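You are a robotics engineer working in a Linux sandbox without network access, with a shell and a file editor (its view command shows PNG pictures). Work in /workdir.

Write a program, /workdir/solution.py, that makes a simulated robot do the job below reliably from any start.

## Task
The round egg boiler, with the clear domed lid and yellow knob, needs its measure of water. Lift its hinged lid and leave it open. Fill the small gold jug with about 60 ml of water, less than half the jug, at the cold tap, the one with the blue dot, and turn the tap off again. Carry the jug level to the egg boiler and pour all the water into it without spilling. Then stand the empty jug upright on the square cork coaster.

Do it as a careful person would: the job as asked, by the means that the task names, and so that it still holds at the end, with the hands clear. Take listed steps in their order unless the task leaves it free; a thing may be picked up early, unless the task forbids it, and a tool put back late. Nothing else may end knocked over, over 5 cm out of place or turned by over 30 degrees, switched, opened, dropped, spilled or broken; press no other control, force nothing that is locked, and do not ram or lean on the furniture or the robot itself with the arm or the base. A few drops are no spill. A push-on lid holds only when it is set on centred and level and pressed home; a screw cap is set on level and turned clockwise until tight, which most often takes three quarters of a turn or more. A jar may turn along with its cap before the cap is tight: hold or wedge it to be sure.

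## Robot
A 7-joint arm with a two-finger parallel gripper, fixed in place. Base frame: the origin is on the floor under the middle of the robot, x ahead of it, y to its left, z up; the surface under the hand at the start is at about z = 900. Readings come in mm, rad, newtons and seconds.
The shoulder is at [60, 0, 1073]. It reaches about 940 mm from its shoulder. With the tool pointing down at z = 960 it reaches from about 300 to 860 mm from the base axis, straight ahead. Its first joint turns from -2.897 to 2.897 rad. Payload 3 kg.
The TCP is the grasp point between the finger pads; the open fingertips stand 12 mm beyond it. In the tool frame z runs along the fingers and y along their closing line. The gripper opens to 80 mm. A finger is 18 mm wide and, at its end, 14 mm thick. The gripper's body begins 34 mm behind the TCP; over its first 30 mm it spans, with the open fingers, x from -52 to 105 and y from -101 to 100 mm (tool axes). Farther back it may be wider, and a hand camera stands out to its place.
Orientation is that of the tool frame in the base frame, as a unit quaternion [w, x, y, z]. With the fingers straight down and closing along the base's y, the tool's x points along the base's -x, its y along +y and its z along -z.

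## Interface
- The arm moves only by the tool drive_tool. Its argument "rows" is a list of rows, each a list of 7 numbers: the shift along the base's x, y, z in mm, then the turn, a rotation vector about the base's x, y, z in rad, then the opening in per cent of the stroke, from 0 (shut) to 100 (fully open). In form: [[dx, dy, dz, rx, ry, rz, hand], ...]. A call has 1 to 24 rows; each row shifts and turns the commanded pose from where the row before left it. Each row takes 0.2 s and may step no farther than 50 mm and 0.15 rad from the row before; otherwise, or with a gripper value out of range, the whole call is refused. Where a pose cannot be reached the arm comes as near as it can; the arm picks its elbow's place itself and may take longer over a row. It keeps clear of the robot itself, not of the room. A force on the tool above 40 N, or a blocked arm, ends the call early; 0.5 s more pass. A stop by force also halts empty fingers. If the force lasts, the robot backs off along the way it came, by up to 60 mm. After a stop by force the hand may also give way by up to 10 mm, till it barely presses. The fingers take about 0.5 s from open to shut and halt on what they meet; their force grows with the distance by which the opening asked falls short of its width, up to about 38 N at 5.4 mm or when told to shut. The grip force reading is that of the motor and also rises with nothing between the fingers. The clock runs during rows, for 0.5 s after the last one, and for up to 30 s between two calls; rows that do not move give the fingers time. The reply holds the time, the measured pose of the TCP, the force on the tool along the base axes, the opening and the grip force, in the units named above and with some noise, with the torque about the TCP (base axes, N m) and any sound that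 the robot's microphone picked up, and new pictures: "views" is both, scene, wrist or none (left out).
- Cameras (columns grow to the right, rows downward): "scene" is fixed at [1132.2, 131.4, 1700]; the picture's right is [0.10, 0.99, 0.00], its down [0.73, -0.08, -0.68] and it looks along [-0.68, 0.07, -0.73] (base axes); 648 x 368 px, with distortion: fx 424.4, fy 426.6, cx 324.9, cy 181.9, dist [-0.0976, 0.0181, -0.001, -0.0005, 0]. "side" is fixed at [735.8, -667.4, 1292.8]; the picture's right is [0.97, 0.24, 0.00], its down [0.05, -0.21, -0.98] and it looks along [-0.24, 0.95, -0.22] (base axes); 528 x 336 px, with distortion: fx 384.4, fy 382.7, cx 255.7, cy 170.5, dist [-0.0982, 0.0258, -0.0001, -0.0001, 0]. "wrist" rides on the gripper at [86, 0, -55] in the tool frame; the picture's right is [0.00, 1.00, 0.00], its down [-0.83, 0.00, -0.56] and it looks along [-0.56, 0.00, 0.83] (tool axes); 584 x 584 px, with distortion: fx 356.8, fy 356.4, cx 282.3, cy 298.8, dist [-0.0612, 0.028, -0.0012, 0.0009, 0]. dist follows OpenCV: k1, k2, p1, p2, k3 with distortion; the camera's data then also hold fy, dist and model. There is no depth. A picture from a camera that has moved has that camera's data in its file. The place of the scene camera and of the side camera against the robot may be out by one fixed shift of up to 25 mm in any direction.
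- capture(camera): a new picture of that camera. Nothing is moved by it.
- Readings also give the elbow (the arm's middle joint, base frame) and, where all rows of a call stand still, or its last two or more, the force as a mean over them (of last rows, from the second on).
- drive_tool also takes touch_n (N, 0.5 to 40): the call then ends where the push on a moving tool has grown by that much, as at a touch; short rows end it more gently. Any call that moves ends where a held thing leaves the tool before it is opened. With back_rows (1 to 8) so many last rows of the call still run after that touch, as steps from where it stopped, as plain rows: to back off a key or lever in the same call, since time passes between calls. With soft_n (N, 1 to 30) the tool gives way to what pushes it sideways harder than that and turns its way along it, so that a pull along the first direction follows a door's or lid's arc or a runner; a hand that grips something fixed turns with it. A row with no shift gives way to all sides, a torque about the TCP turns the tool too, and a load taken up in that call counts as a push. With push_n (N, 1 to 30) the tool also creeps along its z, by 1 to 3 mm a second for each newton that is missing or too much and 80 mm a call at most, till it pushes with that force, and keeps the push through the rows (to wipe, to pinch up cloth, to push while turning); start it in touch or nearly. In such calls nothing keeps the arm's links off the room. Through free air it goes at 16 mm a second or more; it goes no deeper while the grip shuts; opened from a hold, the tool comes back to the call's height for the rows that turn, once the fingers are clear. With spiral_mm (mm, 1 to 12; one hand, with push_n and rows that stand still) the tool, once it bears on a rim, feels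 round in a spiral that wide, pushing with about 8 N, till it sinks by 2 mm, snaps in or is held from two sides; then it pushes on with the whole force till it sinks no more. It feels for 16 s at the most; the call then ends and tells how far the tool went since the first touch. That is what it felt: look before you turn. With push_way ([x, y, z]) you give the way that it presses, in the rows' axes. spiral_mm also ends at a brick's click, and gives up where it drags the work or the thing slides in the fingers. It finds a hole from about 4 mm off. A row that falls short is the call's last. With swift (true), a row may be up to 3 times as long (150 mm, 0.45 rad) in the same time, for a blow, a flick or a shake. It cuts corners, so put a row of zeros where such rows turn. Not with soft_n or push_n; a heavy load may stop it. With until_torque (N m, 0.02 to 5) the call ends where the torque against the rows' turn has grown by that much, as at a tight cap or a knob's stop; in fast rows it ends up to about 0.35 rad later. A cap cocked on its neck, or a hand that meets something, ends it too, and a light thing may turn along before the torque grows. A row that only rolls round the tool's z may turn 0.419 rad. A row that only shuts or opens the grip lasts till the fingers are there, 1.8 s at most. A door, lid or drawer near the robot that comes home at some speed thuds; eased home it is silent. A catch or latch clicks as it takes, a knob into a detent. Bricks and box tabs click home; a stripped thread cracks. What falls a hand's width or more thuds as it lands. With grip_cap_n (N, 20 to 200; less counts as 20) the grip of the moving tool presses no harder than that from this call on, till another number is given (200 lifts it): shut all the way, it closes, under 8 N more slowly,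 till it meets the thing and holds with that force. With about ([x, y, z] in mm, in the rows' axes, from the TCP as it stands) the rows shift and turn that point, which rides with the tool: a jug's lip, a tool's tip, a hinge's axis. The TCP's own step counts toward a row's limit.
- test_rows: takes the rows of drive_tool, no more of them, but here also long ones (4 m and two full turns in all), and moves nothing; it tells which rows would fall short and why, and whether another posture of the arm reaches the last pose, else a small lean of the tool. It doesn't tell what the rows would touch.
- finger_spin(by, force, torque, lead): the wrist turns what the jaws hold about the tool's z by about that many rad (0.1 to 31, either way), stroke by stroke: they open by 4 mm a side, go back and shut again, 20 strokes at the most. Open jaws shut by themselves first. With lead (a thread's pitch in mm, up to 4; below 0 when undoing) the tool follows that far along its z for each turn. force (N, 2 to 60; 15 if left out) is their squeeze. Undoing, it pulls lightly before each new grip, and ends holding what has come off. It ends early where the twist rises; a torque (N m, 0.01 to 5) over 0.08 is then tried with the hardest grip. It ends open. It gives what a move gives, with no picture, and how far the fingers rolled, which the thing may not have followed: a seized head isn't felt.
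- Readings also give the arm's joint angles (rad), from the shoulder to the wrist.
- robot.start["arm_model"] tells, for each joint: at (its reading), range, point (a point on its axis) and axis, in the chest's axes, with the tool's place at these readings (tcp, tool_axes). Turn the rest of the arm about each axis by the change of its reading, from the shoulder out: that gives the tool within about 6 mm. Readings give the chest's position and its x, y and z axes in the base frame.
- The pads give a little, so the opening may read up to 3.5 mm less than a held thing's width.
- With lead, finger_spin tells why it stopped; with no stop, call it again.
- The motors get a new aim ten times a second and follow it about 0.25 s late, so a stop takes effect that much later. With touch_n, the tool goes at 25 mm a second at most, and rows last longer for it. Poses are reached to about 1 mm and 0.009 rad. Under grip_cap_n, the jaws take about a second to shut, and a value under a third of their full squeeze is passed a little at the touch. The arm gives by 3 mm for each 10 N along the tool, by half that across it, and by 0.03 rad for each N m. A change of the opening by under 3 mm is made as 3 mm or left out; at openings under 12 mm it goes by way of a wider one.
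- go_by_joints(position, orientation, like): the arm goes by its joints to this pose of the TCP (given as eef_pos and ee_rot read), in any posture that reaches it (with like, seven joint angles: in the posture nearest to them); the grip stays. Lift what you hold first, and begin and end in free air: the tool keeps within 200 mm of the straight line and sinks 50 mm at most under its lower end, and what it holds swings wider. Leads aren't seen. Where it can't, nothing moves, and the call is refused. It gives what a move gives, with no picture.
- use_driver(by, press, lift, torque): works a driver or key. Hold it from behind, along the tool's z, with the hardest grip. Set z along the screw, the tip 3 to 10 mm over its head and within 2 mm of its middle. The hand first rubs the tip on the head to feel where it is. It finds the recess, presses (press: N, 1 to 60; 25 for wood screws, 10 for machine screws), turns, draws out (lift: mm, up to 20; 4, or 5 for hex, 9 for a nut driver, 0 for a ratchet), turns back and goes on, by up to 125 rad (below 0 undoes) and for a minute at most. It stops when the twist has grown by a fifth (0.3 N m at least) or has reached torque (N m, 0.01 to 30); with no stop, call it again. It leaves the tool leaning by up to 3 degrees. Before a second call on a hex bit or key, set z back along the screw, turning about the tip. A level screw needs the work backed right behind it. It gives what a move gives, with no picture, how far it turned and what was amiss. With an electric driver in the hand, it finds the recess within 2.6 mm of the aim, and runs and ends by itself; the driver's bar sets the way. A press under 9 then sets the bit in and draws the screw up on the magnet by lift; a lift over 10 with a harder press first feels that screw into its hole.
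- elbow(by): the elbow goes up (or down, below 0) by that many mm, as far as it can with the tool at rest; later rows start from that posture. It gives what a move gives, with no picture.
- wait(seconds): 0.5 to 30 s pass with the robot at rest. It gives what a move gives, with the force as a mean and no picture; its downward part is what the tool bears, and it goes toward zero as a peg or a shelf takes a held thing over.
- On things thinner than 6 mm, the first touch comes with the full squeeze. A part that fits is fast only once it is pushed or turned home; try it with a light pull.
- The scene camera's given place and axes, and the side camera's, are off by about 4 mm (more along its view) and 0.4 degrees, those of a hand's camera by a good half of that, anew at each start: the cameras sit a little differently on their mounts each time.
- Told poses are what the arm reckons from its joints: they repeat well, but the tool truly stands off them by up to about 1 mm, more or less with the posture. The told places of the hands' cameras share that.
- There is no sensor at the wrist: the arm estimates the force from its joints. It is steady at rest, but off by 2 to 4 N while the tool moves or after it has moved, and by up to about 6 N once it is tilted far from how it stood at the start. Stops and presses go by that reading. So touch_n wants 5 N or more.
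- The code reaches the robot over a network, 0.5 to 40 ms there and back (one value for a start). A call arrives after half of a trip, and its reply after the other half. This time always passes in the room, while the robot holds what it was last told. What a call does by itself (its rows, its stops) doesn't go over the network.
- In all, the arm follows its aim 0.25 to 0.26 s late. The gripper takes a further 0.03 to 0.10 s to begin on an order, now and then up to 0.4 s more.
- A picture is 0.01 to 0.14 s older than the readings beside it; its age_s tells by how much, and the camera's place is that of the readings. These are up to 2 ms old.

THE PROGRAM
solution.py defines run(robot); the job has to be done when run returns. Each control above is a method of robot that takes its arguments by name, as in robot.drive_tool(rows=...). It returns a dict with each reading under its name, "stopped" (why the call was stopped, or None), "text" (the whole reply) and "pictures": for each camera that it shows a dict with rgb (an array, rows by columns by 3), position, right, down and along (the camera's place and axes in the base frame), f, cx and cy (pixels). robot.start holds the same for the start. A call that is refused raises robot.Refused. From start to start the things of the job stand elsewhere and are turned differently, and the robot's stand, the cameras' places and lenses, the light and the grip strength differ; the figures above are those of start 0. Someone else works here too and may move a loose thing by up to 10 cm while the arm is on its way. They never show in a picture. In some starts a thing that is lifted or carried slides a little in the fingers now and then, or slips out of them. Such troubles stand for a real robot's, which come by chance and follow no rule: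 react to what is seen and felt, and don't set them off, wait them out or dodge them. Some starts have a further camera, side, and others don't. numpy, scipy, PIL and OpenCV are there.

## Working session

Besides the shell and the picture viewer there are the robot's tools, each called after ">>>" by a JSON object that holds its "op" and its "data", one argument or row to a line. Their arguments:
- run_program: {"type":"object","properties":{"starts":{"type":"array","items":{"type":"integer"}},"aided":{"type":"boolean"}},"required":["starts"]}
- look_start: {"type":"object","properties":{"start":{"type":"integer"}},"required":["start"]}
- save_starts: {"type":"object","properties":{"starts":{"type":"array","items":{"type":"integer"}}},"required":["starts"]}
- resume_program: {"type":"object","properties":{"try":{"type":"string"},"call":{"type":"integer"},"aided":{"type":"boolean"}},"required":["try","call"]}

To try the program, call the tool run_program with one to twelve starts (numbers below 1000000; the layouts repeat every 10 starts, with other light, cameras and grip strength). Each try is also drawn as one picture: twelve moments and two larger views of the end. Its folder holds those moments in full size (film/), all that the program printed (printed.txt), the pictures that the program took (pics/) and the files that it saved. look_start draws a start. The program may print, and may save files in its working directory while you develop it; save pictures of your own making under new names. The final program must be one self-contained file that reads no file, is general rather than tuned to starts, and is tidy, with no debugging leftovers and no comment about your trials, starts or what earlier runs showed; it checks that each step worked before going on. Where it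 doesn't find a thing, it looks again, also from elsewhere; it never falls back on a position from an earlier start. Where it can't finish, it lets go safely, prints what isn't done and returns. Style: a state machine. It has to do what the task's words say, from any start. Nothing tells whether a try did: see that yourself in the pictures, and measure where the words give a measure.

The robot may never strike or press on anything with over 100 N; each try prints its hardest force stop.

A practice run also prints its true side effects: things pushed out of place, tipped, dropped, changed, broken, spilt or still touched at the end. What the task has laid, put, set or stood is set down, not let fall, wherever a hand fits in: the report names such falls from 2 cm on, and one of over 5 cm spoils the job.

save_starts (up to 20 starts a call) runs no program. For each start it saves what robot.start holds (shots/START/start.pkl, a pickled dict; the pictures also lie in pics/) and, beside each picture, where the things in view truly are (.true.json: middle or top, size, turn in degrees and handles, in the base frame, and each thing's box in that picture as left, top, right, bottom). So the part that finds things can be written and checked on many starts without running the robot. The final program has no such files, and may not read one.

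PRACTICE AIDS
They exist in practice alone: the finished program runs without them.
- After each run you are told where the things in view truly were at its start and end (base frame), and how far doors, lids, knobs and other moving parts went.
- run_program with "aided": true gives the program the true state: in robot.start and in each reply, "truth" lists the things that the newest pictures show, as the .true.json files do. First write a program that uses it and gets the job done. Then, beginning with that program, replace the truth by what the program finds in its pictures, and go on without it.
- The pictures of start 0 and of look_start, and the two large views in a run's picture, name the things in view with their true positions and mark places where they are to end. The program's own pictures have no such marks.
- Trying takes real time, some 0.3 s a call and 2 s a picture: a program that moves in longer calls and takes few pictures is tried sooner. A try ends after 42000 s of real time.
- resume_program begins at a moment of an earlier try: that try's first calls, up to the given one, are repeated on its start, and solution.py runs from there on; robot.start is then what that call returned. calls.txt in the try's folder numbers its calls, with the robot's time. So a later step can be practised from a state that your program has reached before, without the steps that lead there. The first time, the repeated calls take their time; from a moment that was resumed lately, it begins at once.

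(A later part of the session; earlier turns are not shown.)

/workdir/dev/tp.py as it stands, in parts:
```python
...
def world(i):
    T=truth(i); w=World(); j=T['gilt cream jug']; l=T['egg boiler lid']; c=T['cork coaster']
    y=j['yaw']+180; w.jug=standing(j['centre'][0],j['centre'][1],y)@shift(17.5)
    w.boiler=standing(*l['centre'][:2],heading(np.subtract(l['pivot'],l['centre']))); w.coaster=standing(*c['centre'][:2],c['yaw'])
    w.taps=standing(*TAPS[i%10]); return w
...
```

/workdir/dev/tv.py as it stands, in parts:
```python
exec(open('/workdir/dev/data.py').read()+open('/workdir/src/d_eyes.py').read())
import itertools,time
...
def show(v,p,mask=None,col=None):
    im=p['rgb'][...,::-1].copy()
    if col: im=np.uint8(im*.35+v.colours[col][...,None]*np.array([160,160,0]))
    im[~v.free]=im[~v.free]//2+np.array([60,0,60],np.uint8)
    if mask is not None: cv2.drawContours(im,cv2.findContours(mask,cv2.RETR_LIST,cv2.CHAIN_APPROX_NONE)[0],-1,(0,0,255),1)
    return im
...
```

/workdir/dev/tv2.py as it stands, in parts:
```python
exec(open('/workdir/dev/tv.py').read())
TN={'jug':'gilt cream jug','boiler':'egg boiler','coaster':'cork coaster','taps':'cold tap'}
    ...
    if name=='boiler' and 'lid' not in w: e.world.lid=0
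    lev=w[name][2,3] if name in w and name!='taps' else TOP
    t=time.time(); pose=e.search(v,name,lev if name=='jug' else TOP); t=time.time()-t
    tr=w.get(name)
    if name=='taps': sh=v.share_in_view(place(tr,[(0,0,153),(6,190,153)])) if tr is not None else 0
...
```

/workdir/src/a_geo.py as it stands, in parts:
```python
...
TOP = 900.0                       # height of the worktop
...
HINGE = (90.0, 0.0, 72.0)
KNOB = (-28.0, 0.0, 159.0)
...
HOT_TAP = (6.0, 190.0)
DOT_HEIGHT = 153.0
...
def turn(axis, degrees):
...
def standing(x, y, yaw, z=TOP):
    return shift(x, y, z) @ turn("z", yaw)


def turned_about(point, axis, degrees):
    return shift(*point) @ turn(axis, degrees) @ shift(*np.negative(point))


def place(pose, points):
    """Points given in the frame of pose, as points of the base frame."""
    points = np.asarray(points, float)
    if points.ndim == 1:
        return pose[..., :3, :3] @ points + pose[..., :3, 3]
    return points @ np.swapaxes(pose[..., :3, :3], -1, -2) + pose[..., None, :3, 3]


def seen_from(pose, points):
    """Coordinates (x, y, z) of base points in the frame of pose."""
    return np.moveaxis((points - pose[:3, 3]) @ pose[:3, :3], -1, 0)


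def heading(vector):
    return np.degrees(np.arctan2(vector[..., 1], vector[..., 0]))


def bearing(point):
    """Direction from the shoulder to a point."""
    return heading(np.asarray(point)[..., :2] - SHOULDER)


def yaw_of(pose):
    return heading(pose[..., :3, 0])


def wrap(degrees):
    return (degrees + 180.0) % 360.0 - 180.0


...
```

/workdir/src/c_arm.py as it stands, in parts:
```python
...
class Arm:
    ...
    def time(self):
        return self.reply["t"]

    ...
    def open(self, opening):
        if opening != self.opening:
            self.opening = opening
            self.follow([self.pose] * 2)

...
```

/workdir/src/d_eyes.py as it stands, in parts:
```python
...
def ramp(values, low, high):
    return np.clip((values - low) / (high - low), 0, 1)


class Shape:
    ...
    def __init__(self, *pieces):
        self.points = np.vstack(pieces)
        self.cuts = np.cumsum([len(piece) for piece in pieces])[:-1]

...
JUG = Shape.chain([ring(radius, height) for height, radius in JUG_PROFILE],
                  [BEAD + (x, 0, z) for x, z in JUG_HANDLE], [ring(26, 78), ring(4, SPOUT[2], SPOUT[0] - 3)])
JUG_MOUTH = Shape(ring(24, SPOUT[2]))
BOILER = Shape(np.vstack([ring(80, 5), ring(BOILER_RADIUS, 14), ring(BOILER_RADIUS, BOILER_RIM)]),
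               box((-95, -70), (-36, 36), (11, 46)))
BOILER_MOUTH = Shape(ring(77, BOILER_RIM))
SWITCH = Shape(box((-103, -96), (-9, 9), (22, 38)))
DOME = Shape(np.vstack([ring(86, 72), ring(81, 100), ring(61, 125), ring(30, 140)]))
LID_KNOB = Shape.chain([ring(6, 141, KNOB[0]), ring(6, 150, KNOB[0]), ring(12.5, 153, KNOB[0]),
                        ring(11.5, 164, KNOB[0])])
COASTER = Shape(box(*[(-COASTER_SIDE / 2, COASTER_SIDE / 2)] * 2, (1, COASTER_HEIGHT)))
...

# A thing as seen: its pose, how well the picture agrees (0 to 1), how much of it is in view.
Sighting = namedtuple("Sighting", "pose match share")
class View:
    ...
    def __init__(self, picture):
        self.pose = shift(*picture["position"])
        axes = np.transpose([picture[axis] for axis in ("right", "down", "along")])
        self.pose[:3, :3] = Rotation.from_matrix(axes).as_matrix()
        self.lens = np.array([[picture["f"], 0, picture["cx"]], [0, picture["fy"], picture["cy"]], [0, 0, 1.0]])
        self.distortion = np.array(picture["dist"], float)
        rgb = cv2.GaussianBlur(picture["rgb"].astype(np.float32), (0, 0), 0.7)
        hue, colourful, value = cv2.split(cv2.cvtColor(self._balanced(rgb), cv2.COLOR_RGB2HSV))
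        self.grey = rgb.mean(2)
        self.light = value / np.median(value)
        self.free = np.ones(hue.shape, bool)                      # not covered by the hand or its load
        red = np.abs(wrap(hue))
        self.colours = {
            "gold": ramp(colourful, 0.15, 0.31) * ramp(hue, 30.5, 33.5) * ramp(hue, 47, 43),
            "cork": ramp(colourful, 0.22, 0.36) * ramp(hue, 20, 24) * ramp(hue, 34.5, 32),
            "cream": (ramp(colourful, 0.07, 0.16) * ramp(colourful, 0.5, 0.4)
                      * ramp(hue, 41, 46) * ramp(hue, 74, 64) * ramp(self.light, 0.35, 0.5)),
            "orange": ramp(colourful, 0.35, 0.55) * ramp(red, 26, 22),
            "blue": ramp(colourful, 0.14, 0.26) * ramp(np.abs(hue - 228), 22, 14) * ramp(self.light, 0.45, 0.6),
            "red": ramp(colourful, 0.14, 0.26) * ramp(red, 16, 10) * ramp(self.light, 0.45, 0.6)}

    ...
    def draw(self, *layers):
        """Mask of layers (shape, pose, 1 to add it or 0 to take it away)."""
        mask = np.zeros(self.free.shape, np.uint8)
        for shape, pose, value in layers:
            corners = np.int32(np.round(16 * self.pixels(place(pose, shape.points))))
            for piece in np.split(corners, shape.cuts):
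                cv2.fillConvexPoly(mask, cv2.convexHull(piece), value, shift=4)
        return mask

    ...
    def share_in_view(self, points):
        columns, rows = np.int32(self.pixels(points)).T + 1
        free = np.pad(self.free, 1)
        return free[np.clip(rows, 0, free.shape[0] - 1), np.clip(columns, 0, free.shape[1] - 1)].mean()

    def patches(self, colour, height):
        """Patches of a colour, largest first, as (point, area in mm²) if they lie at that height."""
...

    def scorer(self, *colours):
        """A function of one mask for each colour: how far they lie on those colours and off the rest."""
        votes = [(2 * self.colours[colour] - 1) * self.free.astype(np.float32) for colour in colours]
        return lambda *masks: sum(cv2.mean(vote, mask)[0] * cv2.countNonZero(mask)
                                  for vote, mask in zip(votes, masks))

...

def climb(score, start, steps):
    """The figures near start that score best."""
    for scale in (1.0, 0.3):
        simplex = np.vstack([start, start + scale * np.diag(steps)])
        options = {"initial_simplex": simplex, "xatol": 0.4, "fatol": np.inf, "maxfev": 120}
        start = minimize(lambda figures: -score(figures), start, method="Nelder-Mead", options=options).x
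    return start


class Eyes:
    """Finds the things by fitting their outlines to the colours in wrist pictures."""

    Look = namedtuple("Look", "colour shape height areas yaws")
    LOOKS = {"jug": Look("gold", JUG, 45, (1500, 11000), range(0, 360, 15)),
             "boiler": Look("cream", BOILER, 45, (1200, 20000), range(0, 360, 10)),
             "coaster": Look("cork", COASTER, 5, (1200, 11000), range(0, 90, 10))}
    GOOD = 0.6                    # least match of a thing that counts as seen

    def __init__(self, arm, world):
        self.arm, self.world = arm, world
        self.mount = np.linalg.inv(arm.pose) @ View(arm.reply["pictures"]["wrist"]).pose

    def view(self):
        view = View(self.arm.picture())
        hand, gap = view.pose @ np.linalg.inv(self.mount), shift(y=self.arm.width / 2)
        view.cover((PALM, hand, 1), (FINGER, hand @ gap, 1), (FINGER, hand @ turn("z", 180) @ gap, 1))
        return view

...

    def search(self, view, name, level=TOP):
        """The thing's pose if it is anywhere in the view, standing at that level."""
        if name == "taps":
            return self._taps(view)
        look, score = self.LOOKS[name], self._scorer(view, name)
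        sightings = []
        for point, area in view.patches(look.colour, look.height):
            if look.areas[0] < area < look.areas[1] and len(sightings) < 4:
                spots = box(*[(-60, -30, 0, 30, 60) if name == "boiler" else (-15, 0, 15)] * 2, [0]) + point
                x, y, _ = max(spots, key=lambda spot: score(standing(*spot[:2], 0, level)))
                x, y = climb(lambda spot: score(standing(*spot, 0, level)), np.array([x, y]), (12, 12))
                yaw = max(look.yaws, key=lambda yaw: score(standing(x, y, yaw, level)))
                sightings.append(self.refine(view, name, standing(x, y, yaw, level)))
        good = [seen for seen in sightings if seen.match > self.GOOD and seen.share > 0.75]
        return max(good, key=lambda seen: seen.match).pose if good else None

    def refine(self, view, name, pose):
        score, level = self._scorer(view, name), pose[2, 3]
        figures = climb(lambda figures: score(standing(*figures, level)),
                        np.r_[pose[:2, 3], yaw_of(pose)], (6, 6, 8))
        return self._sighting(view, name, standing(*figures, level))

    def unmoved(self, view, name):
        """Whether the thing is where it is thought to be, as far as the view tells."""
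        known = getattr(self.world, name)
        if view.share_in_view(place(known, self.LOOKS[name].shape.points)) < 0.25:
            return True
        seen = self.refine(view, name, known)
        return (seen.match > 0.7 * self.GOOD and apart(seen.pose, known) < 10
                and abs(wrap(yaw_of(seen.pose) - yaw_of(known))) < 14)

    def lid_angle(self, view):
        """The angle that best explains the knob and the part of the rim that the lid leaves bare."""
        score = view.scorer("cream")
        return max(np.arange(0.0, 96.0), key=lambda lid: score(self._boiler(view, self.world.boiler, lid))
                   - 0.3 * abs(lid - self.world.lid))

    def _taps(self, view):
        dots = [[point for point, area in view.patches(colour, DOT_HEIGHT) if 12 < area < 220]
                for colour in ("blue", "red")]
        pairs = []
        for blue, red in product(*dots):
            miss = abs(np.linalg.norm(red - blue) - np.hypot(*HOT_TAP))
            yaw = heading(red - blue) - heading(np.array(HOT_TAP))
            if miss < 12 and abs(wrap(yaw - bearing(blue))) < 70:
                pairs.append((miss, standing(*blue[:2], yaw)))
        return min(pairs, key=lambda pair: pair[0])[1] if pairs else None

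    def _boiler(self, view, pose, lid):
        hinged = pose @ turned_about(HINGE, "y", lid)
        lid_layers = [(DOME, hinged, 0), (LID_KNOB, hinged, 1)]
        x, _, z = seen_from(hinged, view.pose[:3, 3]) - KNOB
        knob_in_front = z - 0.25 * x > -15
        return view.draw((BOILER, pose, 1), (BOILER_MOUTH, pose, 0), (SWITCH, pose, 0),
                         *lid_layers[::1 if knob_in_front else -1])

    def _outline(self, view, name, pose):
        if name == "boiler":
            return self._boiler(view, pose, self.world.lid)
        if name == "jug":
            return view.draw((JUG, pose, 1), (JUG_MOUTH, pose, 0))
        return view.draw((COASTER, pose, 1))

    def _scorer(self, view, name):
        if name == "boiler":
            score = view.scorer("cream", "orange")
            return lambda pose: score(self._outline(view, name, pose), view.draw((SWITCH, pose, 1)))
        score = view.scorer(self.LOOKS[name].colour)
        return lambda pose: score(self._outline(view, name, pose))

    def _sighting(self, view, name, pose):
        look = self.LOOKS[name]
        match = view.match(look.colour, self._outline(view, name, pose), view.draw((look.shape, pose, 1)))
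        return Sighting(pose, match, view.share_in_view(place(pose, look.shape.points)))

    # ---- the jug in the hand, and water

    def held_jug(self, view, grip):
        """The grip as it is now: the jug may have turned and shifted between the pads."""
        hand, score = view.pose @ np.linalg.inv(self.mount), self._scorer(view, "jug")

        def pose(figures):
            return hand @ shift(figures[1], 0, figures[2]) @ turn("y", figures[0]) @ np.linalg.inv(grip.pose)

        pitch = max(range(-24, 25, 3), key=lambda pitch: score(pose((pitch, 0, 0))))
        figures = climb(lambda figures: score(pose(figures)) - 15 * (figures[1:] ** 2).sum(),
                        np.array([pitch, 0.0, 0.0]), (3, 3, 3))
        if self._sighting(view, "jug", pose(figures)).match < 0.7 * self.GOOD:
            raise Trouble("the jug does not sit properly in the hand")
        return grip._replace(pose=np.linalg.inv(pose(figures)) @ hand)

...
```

View /workdir/dev/m_jug.png

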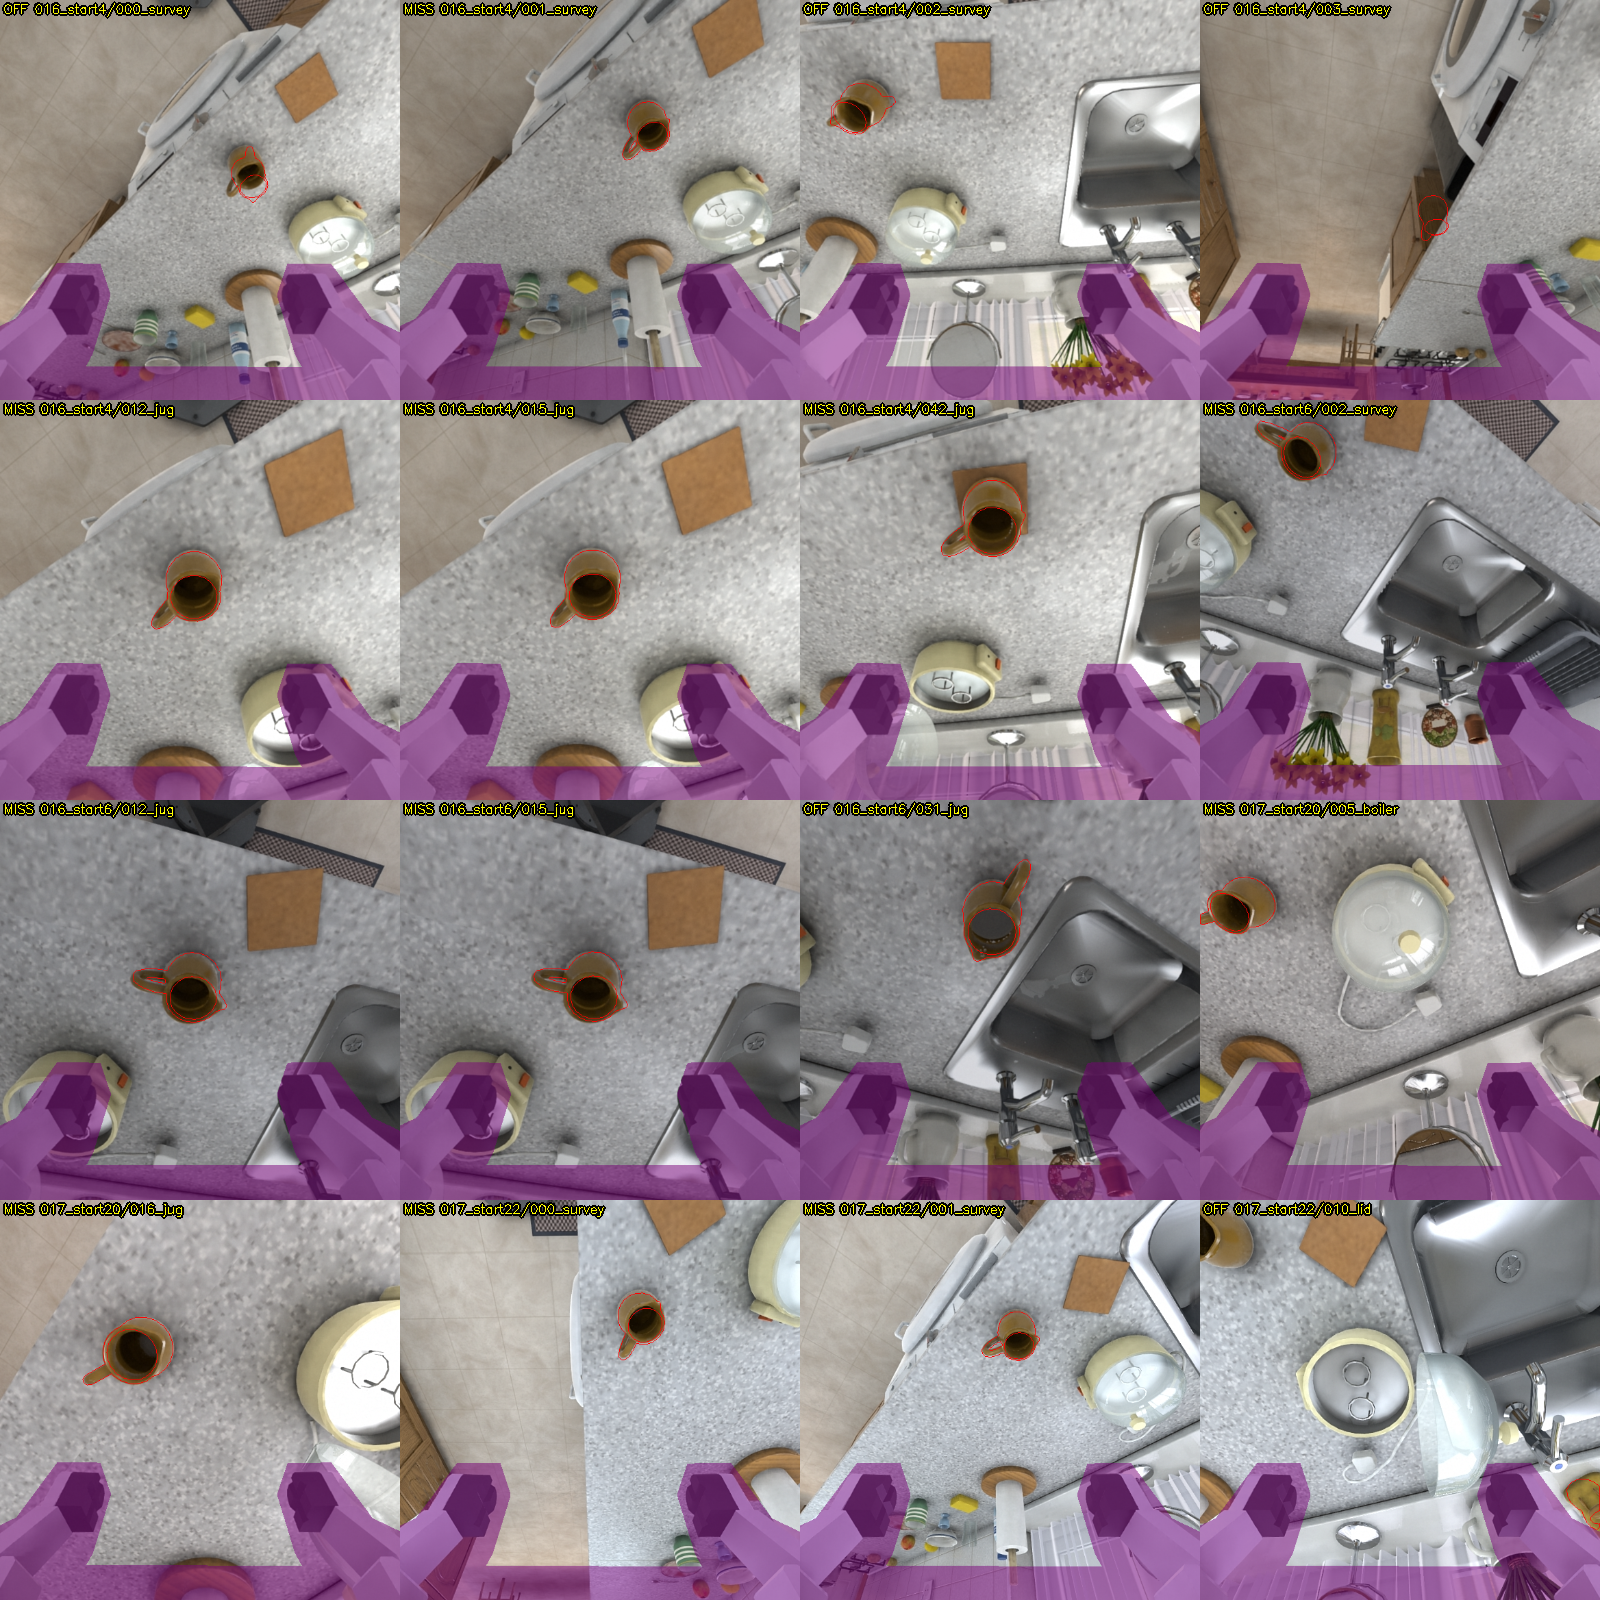

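```bash
cd /workdir; python3 - <<'E'
s=open('src/d_eyes.py').read()
a=s.index('    def scorer(self, *colours):'); b=s.index('def climb(')
s=s[:a]+'''    def score(self, colour, mask):
        """Pixels of the colour on a thing's mask, less those that lack it where it is SOLID."""
        left, top, width, height = cv2.boundingRect(mask)
        part = np.s_[top:top + height, left:left + width]
        mask, found = mask[part] * self.free[part], self.colours[colour][part]
        return float(found[mask > 0].sum() - (1 - found[mask == SOLID]).sum())

    def match(self, colour, mask):
        """The colour's share on the thing's solid part, less its share in a band round the thing."""
        near, far = (cv2.dilate(mask, np.ones((size, size), np.uint8)) > 0 for size in (5, 15))
        inside, outside = (cv2.mean(self.colours[colour], np.uint8(part & self.free))[0]
                           for part in (mask == SOLID, far & ~near))
        return inside - outside


'''+s[b:]
s=s.replace('''# A thing as seen''','''SOLID, VAGUE = 1, 2               # in a mask: must show the thing's colour, may show it

# A thing as seen''')
s=s.replace('"""Mask of layers (shape, pose, 1 to add it or 0 to take it away)."""','"""Mask of layers (shape, pose, value), each drawn over those before."""')
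s=s.replace('''ramp(colourful, 0.22, 0.36) * ramp(hue, 20, 24) * ramp(hue, 34.5, 32),''','''(ramp(colourful, 0.22, 0.36) * ramp(hue, 20, 24) * ramp(hue, 34.5, 32)
                     * ramp(self.light, 0.3, 0.45)),''')
a=s.index('    Look = namedtuple'); b=s.index('    def __init__(self, arm, world)')
s=s[:a]+'''    Look = namedtuple("Look", "colour shape height areas offsets yaws")
    LOOKS = {"jug": Look("gold", JUG, 45, (1500, 11000), (-14, 0, 14), range(0, 360, 20)),
             "boiler": Look("cream", BOILER, 45, (500, 20000), range(-80, 81, 20), range(0, 360, 40)),
             "coaster": Look("cork", COASTER, 5, (1200, 11000), (-14, 0, 14), range(0, 90, 15))}
    GOOD = 0.6                    # least match of a thing that counts as seen

'''+s[b:]
a=s.index('    def search(self'); b=s.index('    def unmoved(')
s=s[:a]+'''    def search(self, view, name, level=TOP):
        """All sightings of the thing in the view, if it stands at that level; the best first."""
        if name == "taps":
            return self._taps(view)
        look, sightings = self.LOOKS[name], []
        points = [point for point, area in view.patches(look.colour, look.height)
                  if look.areas[0] < area < look.areas[1]]
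        for point in points[:4]:
            guesses = [standing(point[0] + x, point[1] + y, yaw, level)
                       for x, y, yaw in product(look.offsets, look.offsets, look.yaws)]
            pose = self.refine(view, name, self._likeliest(view, name, guesses)).pose
            guesses = pose @ turn("z", np.arange(0, 360, 8))
            sightings.append(self.refine(view, name, self._likeliest(view, name, guesses)))
        return sorted((seen for seen in sightings if seen.match > self.GOOD and seen.share > 0.75),
                      key=lambda seen: -seen.match)

    def refine(self, view, name, pose):
        level = pose[2, 3]
        figures = climb(lambda figures: self._score(view, name, standing(*figures, level)),
                        np.r_[pose[:2, 3], yaw_of(pose)], (6, 6, 8))
        return self._sighting(view, name, standing(*figures, level))

'''+s[b:]
a=s.index('    def lid_angle('); b=s.index('    # ---- the jug in the hand')
s=s[:a]+'''    def lid_angle(self, view):
        """The angle that best explains the knob and the part of the rim that the lid leaves bare."""
        return max(np.arange(0.0, 96.0), key=lambda lid: -0.3 * abs(lid - self.world.lid)
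                   + view.score("cream", self._boiler(view, self.world.boiler, lid)))

    def _taps(self, view):
        dots = [[point for point, area in view.patches(colour, DOT_HEIGHT) if 12 < area < 220]
                for colour in ("blue", "red")]
        sightings = []
        for blue, red in product(*dots):
            miss = abs(np.linalg.norm(red - blue) - np.hypot(*HOT_TAP))
            yaw = heading(red - blue) - heading(np.array(HOT_TAP))
            if miss < 12 and abs(wrap(yaw - bearing(blue))) < 70:
                sightings.append(Sighting(standing(*blue[:2], yaw), 1 - miss / 30, 1.0))
        return sorted(sightings, key=lambda seen: -seen.match)

    def _boiler(self, view, pose, lid):
        hinged = pose @ turned_about(HINGE, "y", lid)
        lid_layers = [(DOME, hinged, VAGUE), (LID_KNOB, hinged, SOLID)]
        x, _, z = seen_from(hinged, view.pose[:3, 3]) - KNOB
        knob_in_front = z - 0.25 * x > -15
        return view.draw((BOILER, pose, SOLID), (BOILER_MOUTH, pose, VAGUE), (SWITCH, pose, VAGUE),
                         *lid_layers[::1 if knob_in_front else -1])

    def _outline(self, view, name, pose):
        if name == "boiler":
            return self._boiler(view, pose, self.world.lid)
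        if name == "jug":
            return view.draw((JUG, pose, SOLID), (JUG_MOUTH, pose, VAGUE))
        return view.draw((COASTER, pose, SOLID))

    def _score(self, view, name, pose):
        score = view.score(self.LOOKS[name].colour, self._outline(view, name, pose))
        if name == "boiler":
            score += view.score("orange", view.draw((SWITCH, pose, SOLID)))
        return score

    def _likeliest(self, view, name, poses):
        return max(poses, key=lambda pose: self._score(view, name, pose))

    def _sighting(self, view, name, pose):
        look = self.LOOKS[name]
        return Sighting(pose, view.match(look.colour, self._outline(view, name, pose)),
                        view.share_in_view(place(pose, look.shape.points)))

'''+s[b:]
s=s.replace('''        hand, score = view.pose @ np.linalg.inv(self.mount), self._scorer(view, "jug")
''','''        hand = view.pose @ np.linalg.inv(self.mount)
''').replace('score(pose((pitch, 0, 0)))','self._score(view, "jug", pose((pitch, 0, 0)))').replace('score(pose(figures)) - 15','self._score(view, "jug", pose(figures)) - 15')
open('src/d_eyes.py','w').write(s)
s=open('dev/tv2.py').read()
s=s.replace("t=time.time()-t\n","t=time.time()-t; pose=pose[0].pose if pose else None\n")
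open('dev/tv2.py','w').write(s)
s=open('dev/tv.py').read()
s=s.replace("    if mask is not None: cv2.drawContours(im,cv2.findContours(mask,","    if mask is not None: cv2.drawContours(im,cv2.findContours(np.uint8(mask==1),")
open('dev/tv.py','w').write(s)
E
export OMP_NUM_THREADS=1; (python3 dev/tv2.py jug > /tmp/o_jug 2>&1; python3 dev/tv2.py coaster > /tmp/o_coaster 2>&1) & (python3 dev/tv2.py boiler > /tmp/o_boiler 2>&1); wait; tail -n 40 /tmp/o_jug /tmp/o_boiler /tmp/o_coaster
```

```text
==> /tmp/o_jug <==
OFF  016_start6/012_jug [-3.4  -3.14 -0.25] match 0.90 share 1.00 t 0.2
OFF  016_start6/015_jug [-3.03 -3.1  -0.79] match 0.90 share 1.00 t 0.2
OFF  016_start6/031_jug [ 4.53 -2.73 -0.21] match 0.89 share 1.00 t 0.2
OFF  017_start22/003_survey [-469.84  -28.93   29.21] match 0.60 share 1.00 t 0.2
OFF  017_start22/010_lid [ 716.56 -431.19  113.73] match 0.76 share 0.86 t 0.4
OFF  017_start24/000_survey [  5.03   1.18 179.77] match 0.94 share 1.00 t 0.2
OFF  shot5 [   3.92    6.15 -144.71] match 0.96 share 1.00 t 0.2
OFF  shot12 [  3.21  -0.3  176.98] match 0.94 share 1.00 t 0.2
150 frames 33.95828151702881 close 45 mean [ 0.19 -0.32 -0.39  0.91] sd [1.6  1.23 0.54 0.02] max [4.53 3.31 1.77 0.95] minmatch 0.8302090156152068

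==> /tmp/o_boiler <==
OFF  016_start4/000_survey [-11.56  -4.1  146.95] match 0.83 share 0.99 t 2.6
OFF  016_start4/005_boiler [ -40.96  -28.85 -116.83] match 0.66 share 0.85 t 2.1
MISS 016_start4/010_lid share 1.00 match@truth 0.92 dist 467
MISS 016_start4/011_lid share 1.00 match@truth 0.89 dist 467
MISS 016_start4/027_boiler share 1.00 match@truth 0.91 dist 431
OFF  016_start6/005_boiler [ -37.17  -26.58 -116.97] match 0.93 share 0.96 t 2.1
OFF  016_start6/010_lid [ -28.61  -15.74 -146.09] match 0.71 share 1.00 t 2.1
MISS 016_start6/011_lid share 1.00 match@truth 0.64 dist 475
OFF  016_start6/017_jug [ -37.91  -29.42 -160.92] match 0.83 share 0.99 t 1.1
MISS 016_start6/029_boiler share 1.00 match@truth 0.60 dist 437
OFF  017_start20/005_boiler [-29.01 -28.08 -90.35] match 0.90 share 1.00 t 2.1
OFF  017_start20/010_lid [ -30.52  -10.72 -130.2 ] match 0.61 share 1.00 t 2.2
OFF  017_start20/031_boiler [   1.76   -1.41 -156.67] match 0.96 share 1.00 t 1.2
OFF  017_start22/005_boiler [-16.59  29.69  66.53] match 0.87 share 1.00 t 2.0
MISS 017_start22/010_lid share 1.00 match@truth 0.82 dist 443
OFF  017_start22/027_coaster [-20.29  31.87  78.77] match 0.87 share 0.87 t 1.1
OFF  017_start22/043_jug [-36.6   23.24  74.32] match 0.88 share 0.94 t 1.0
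MISS 017_start23/010_lid share 1.00 match@truth 0.95 dist 409
MISS 017_start23/011_lid share 1.00 match@truth 0.96 dist 408
MISS 017_start23/027_boiler share 1.00 match@truth 0.96 dist 432
OFF  017_start24/005_boiler [-3.59 -4.57 -1.76] match 0.96 share 1.00 t 1.8
OFF  017_start24/010_lid [ -59.61  -68.45 -125.42] match 0.66 share 1.00 t 1.9
MISS 017_start24/011_lid share 1.00 match@truth 0.79 dist 412
OFF  017_start24/027_boiler [  -1.6    -4.18 -130.7 ] match 0.96 share 1.00 t 1.2
MISS 017_start28/005_boiler share 1.00 match@truth 0.89 dist 432
OFF  017_start28/010_lid [-69.43  34.54 171.59] match 0.69 share 1.00 t 2.0
MISS 017_start28/011_lid share 1.00 match@truth 0.92 dist 406
OFF  017_start29/003_survey [ -11.56   -5.43 -117.52] match 0.73 share 1.00 t 1.7
MISS 017_start29/010_lid share 0.97 match@truth 0.88 dist 424
MISS 017_start29/011_lid share 0.96 match@truth 0.91 dist 423
MISS 017_start29/039_boiler share 1.00 match@truth 0.93 dist 431
OFF  shot2 [  0.49   2.53 106.92] match 0.88 share 0.82 t 0.9
OFF  shot4 [-13.77  -1.98 139.84] match 0.83 share 1.00 t 2.5
OFF  shot5 [ 9.73  8.44 38.95] match 0.98 share 1.00 t 0.8
OFF  shot9 [-15.98  -7.41  85.95] match 0.77 share 0.91 t 1.8
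OFF  shot11 [  -0.35    2.19 -175.51] match 0.83 share 0.85 t 1.8
150 frames 190.18027520179749 close 10 mean [-12.49  -6.19 -54.72   0.9 ] sd [16.26 16.96 71.84  0.09] max [ 40.96  29.69 156.67   0.96] minmatch 0.6583455356915516

==> /tmp/o_coaster <==
MISS 016_start4/042_jug share 1.00 match@truth 0.37 dist 343
OFF  016_start6/030_coaster [-4.78 -1.44 -0.7 ] match 0.92 share 1.00 t 0.1
MISS 016_start6/044_jug share 1.00 match@truth 0.25 dist 343
MISS 017_start20/048_jug share 1.00 match@truth 0.38 dist 343
MISS 017_start22/043_jug share 1.00 match@truth 0.36 dist 343
MISS 017_start23/044_jug share 1.00 match@truth 0.38 dist 343
OFF  017_start24/028_coaster [-4.    1.58 -0.16] match 0.97 share 1.00 t 0.1
MISS 017_start24/044_jug share 1.00 match@truth 0.30 dist 342
MISS 017_start29/056_jug share 1.00 match@truth 0.33 dist 342
150 frames 19.46534252166748 close 7 mean [-0.8  -0.35 -0.04  0.96] sd [2.41 1.17 0.43 0.02] max [4.78 1.58 0.7  0.99] minmatch 0.9181003436642197
```

View /workdir/dev/m_boiler.png

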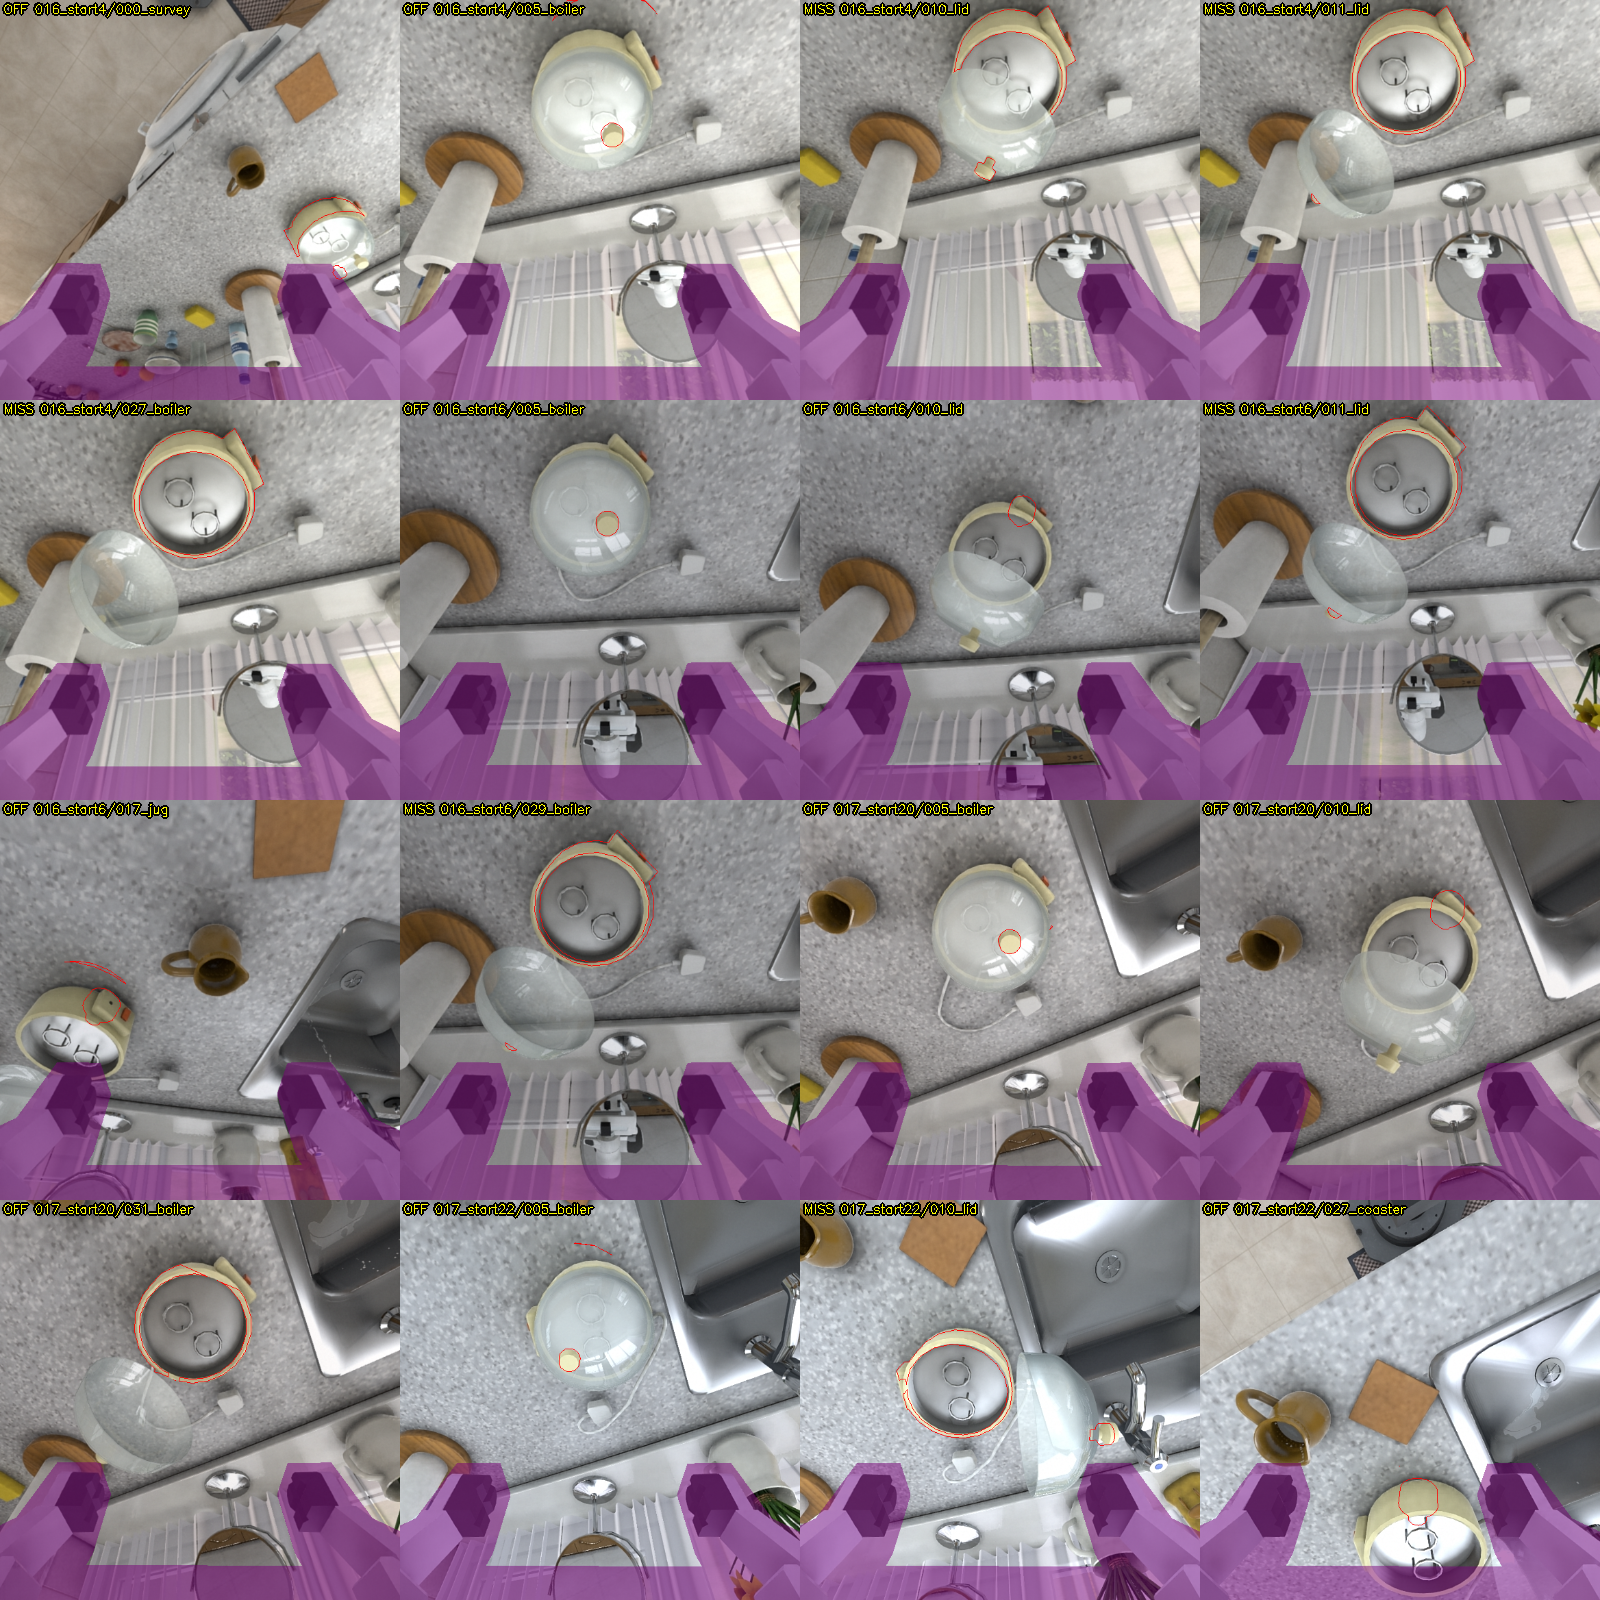

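```bash
cd /workdir; python3 - <<'E'
s=open('src/d_eyes.py').read()
s=s.replace('''SOLID, VAGUE = 1, 2               # in a mask: must show the thing's colour, may show it''','''SOLID, VAGUE, OTHER = 1, 2, 3     # parts of a mask: in the thing's colour, perhaps so, not so''')
a=s.index('    def score(self, colour, mask):'); b=s.index('    def match(')
s=s[:a]+'''    def score(self, colour, mask, strictness=1.0):
        """Pixels of the colour on a thing's mask, less those that lack it on its solid part."""
        left, top, width, height = cv2.boundingRect(mask)
        part = np.s_[top:top + height, left:left + width]
        mask, found = mask[part] * self.free[part], self.colours[colour][part]
        solid = found[mask == SOLID]
        return float(solid.sum() + found[mask == VAGUE].sum() - strictness * (1 - solid).sum())

'''+s[b:]
s=s.replace('(DOME, hinged, VAGUE)','(DOME, hinged, OTHER)').replace('(BOILER_MOUTH, pose, VAGUE), (SWITCH, pose, VAGUE)','(BOILER_MOUTH, pose, OTHER), (SWITCH, pose, OTHER)')
a=s.index('        for point in points[:4]:'); b=s.index('    def unmoved(')
s=s[:a]+'''        for point in points[:4]:
            if all(np.linalg.norm(point[:2] - seen.pose[:2, 3]) > 110 for seen in sightings):
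                guesses = [standing(point[0] + x, point[1] + y, yaw, level)
                           for x, y, yaw in product(look.offsets, look.offsets, look.yaws)]
                seen = self.refine(view, name, self._rough(view, name, guesses))
                if seen.match > self.GOOD and seen.share > 0.75:
                    sightings.append(seen)
        return sorted(sightings, key=lambda seen: -seen.match)

    def _rough(self, view, name, guesses):
        """The best of the guesses, fitted leniently and tried at all turns."""
        def score(pose):
            return self._score(view, name, pose, 0.25)

        pose = self._fit(score, max(guesses, key=score))
        return self._fit(score, max(pose @ turn("z", np.arange(0, 360, 8)), key=score))

    def refine(self, view, name, pose):
        return self._sighting(view, name, self._fit(lambda pose: self._score(view, name, pose), pose))

    @staticmethod
    def _fit(score, pose):
        level = pose[2, 3]
        return standing(*climb(lambda figures: score(standing(*figures, level)),
                               np.r_[pose[:2, 3], yaw_of(pose)], (6, 6, 8)), level)

'''+s[b:]
a=s.index('    def _score(self'); b=s.index('    def _sighting(')
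s=s[:a]+'''    def _score(self, view, name, pose, strictness=1.0):
        score = view.score(self.LOOKS[name].colour, self._outline(view, name, pose), strictness)
        if name == "boiler":
            score += view.score("orange", view.draw((SWITCH, pose, SOLID)), 0.25)
        return score

'''+s[b:]
open('src/d_eyes.py','w').write(s)
s=open('dev/tv2.py').read()
s=s.replace("    lev=w[name]","    if name=='boiler' and 'egg boiler lid' not in seen and not n.startswith('shot') and int(n.split('/')[1][:3])>10: e.world.lid=92\n    lev=w[name]")
open('dev/tv2.py','w').write(s)
E
export OMP_NUM_THREADS=1; (python3 dev/tv2.py jug > /tmp/o_jug 2>&1; python3 dev/tv2.py coaster > /tmp/o_coaster 2>&1) & (python3 dev/tv2.py boiler > /tmp/o_boiler 2>&1); wait; tail -n 40 /tmp/o_jug /tmp/o_boiler /tmp/o_coaster
```

```text
==> /tmp/o_jug <==
OFF  016_start6/012_jug [-3.28 -3.37 -0.54] match 0.90 share 1.00 t 0.2
OFF  016_start6/015_jug [-3.26 -2.98 -0.34] match 0.90 share 1.00 t 0.2
OFF  016_start6/031_jug [ 4.68 -2.58  0.2 ] match 0.90 share 1.00 t 0.3
OFF  017_start22/003_survey [-469.32  -28.85   23.6 ] match 0.60 share 1.00 t 0.2
150 frames 38.37913942337036 close 45 mean [ 0.19 -0.31 -0.35  0.91] sd [1.59 1.25 0.51 0.02] max [4.68 3.37 1.68 0.95] minmatch 0.8304566930082254

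==> /tmp/o_boiler <==
OFF  016_start6/005_boiler [ 5.26 -0.76  0.13] match 0.95 share 1.00 t 1.0
OFF  016_start6/029_boiler [ 6.22 -3.16 -0.95] match 0.98 share 1.00 t 1.1
OFF  017_start20/005_boiler [-7.6  19.09 43.02] match 0.70 share 1.00 t 1.0
OFF  017_start22/005_boiler [-19.77  30.02  72.33] match 0.87 share 1.00 t 1.0
OFF  017_start24/027_boiler [-2.19 -4.8  -1.29] match 0.99 share 1.00 t 1.0
OFF  017_start28/005_boiler [ -6.58 -21.43 -47.32] match 0.80 share 1.00 t 0.9
OFF  shot5 [  3.89   2.18 -95.15] match 0.93 share 1.00 t 0.9
150 frames 175.39469861984253 close 15 mean [-1.27  0.72  4.06  0.92] sd [ 6.13 10.89 24.61  0.08] max [19.77 30.02 72.33  0.99] minmatch 0.6970029421935137

==> /tmp/o_coaster <==
MISS 016_start4/042_jug share 1.00 match@truth 0.37 dist 343
OFF  016_start6/030_coaster [-4.25 -1.48 -0.51] match 0.92 share 1.00 t 0.1
MISS 016_start6/044_jug share 1.00 match@truth 0.25 dist 343
MISS 017_start20/048_jug share 1.00 match@truth 0.38 dist 343
MISS 017_start22/043_jug share 1.00 match@truth 0.36 dist 343
MISS 017_start23/044_jug share 1.00 match@truth 0.38 dist 343
OFF  017_start24/028_coaster [-4.11  1.48  0.06] match 0.97 share 1.00 t 0.1
MISS 017_start24/044_jug share 1.00 match@truth 0.30 dist 342
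MISS 017_start29/056_jug share 1.00 match@truth 0.33 dist 342
150 frames 21.497089385986328 close 7 mean [-0.73 -0.19  0.    0.96] sd [2.38 1.1  0.25 0.02] max [4.25 1.55 0.51 0.99] minmatch 0.9154116408020245
```

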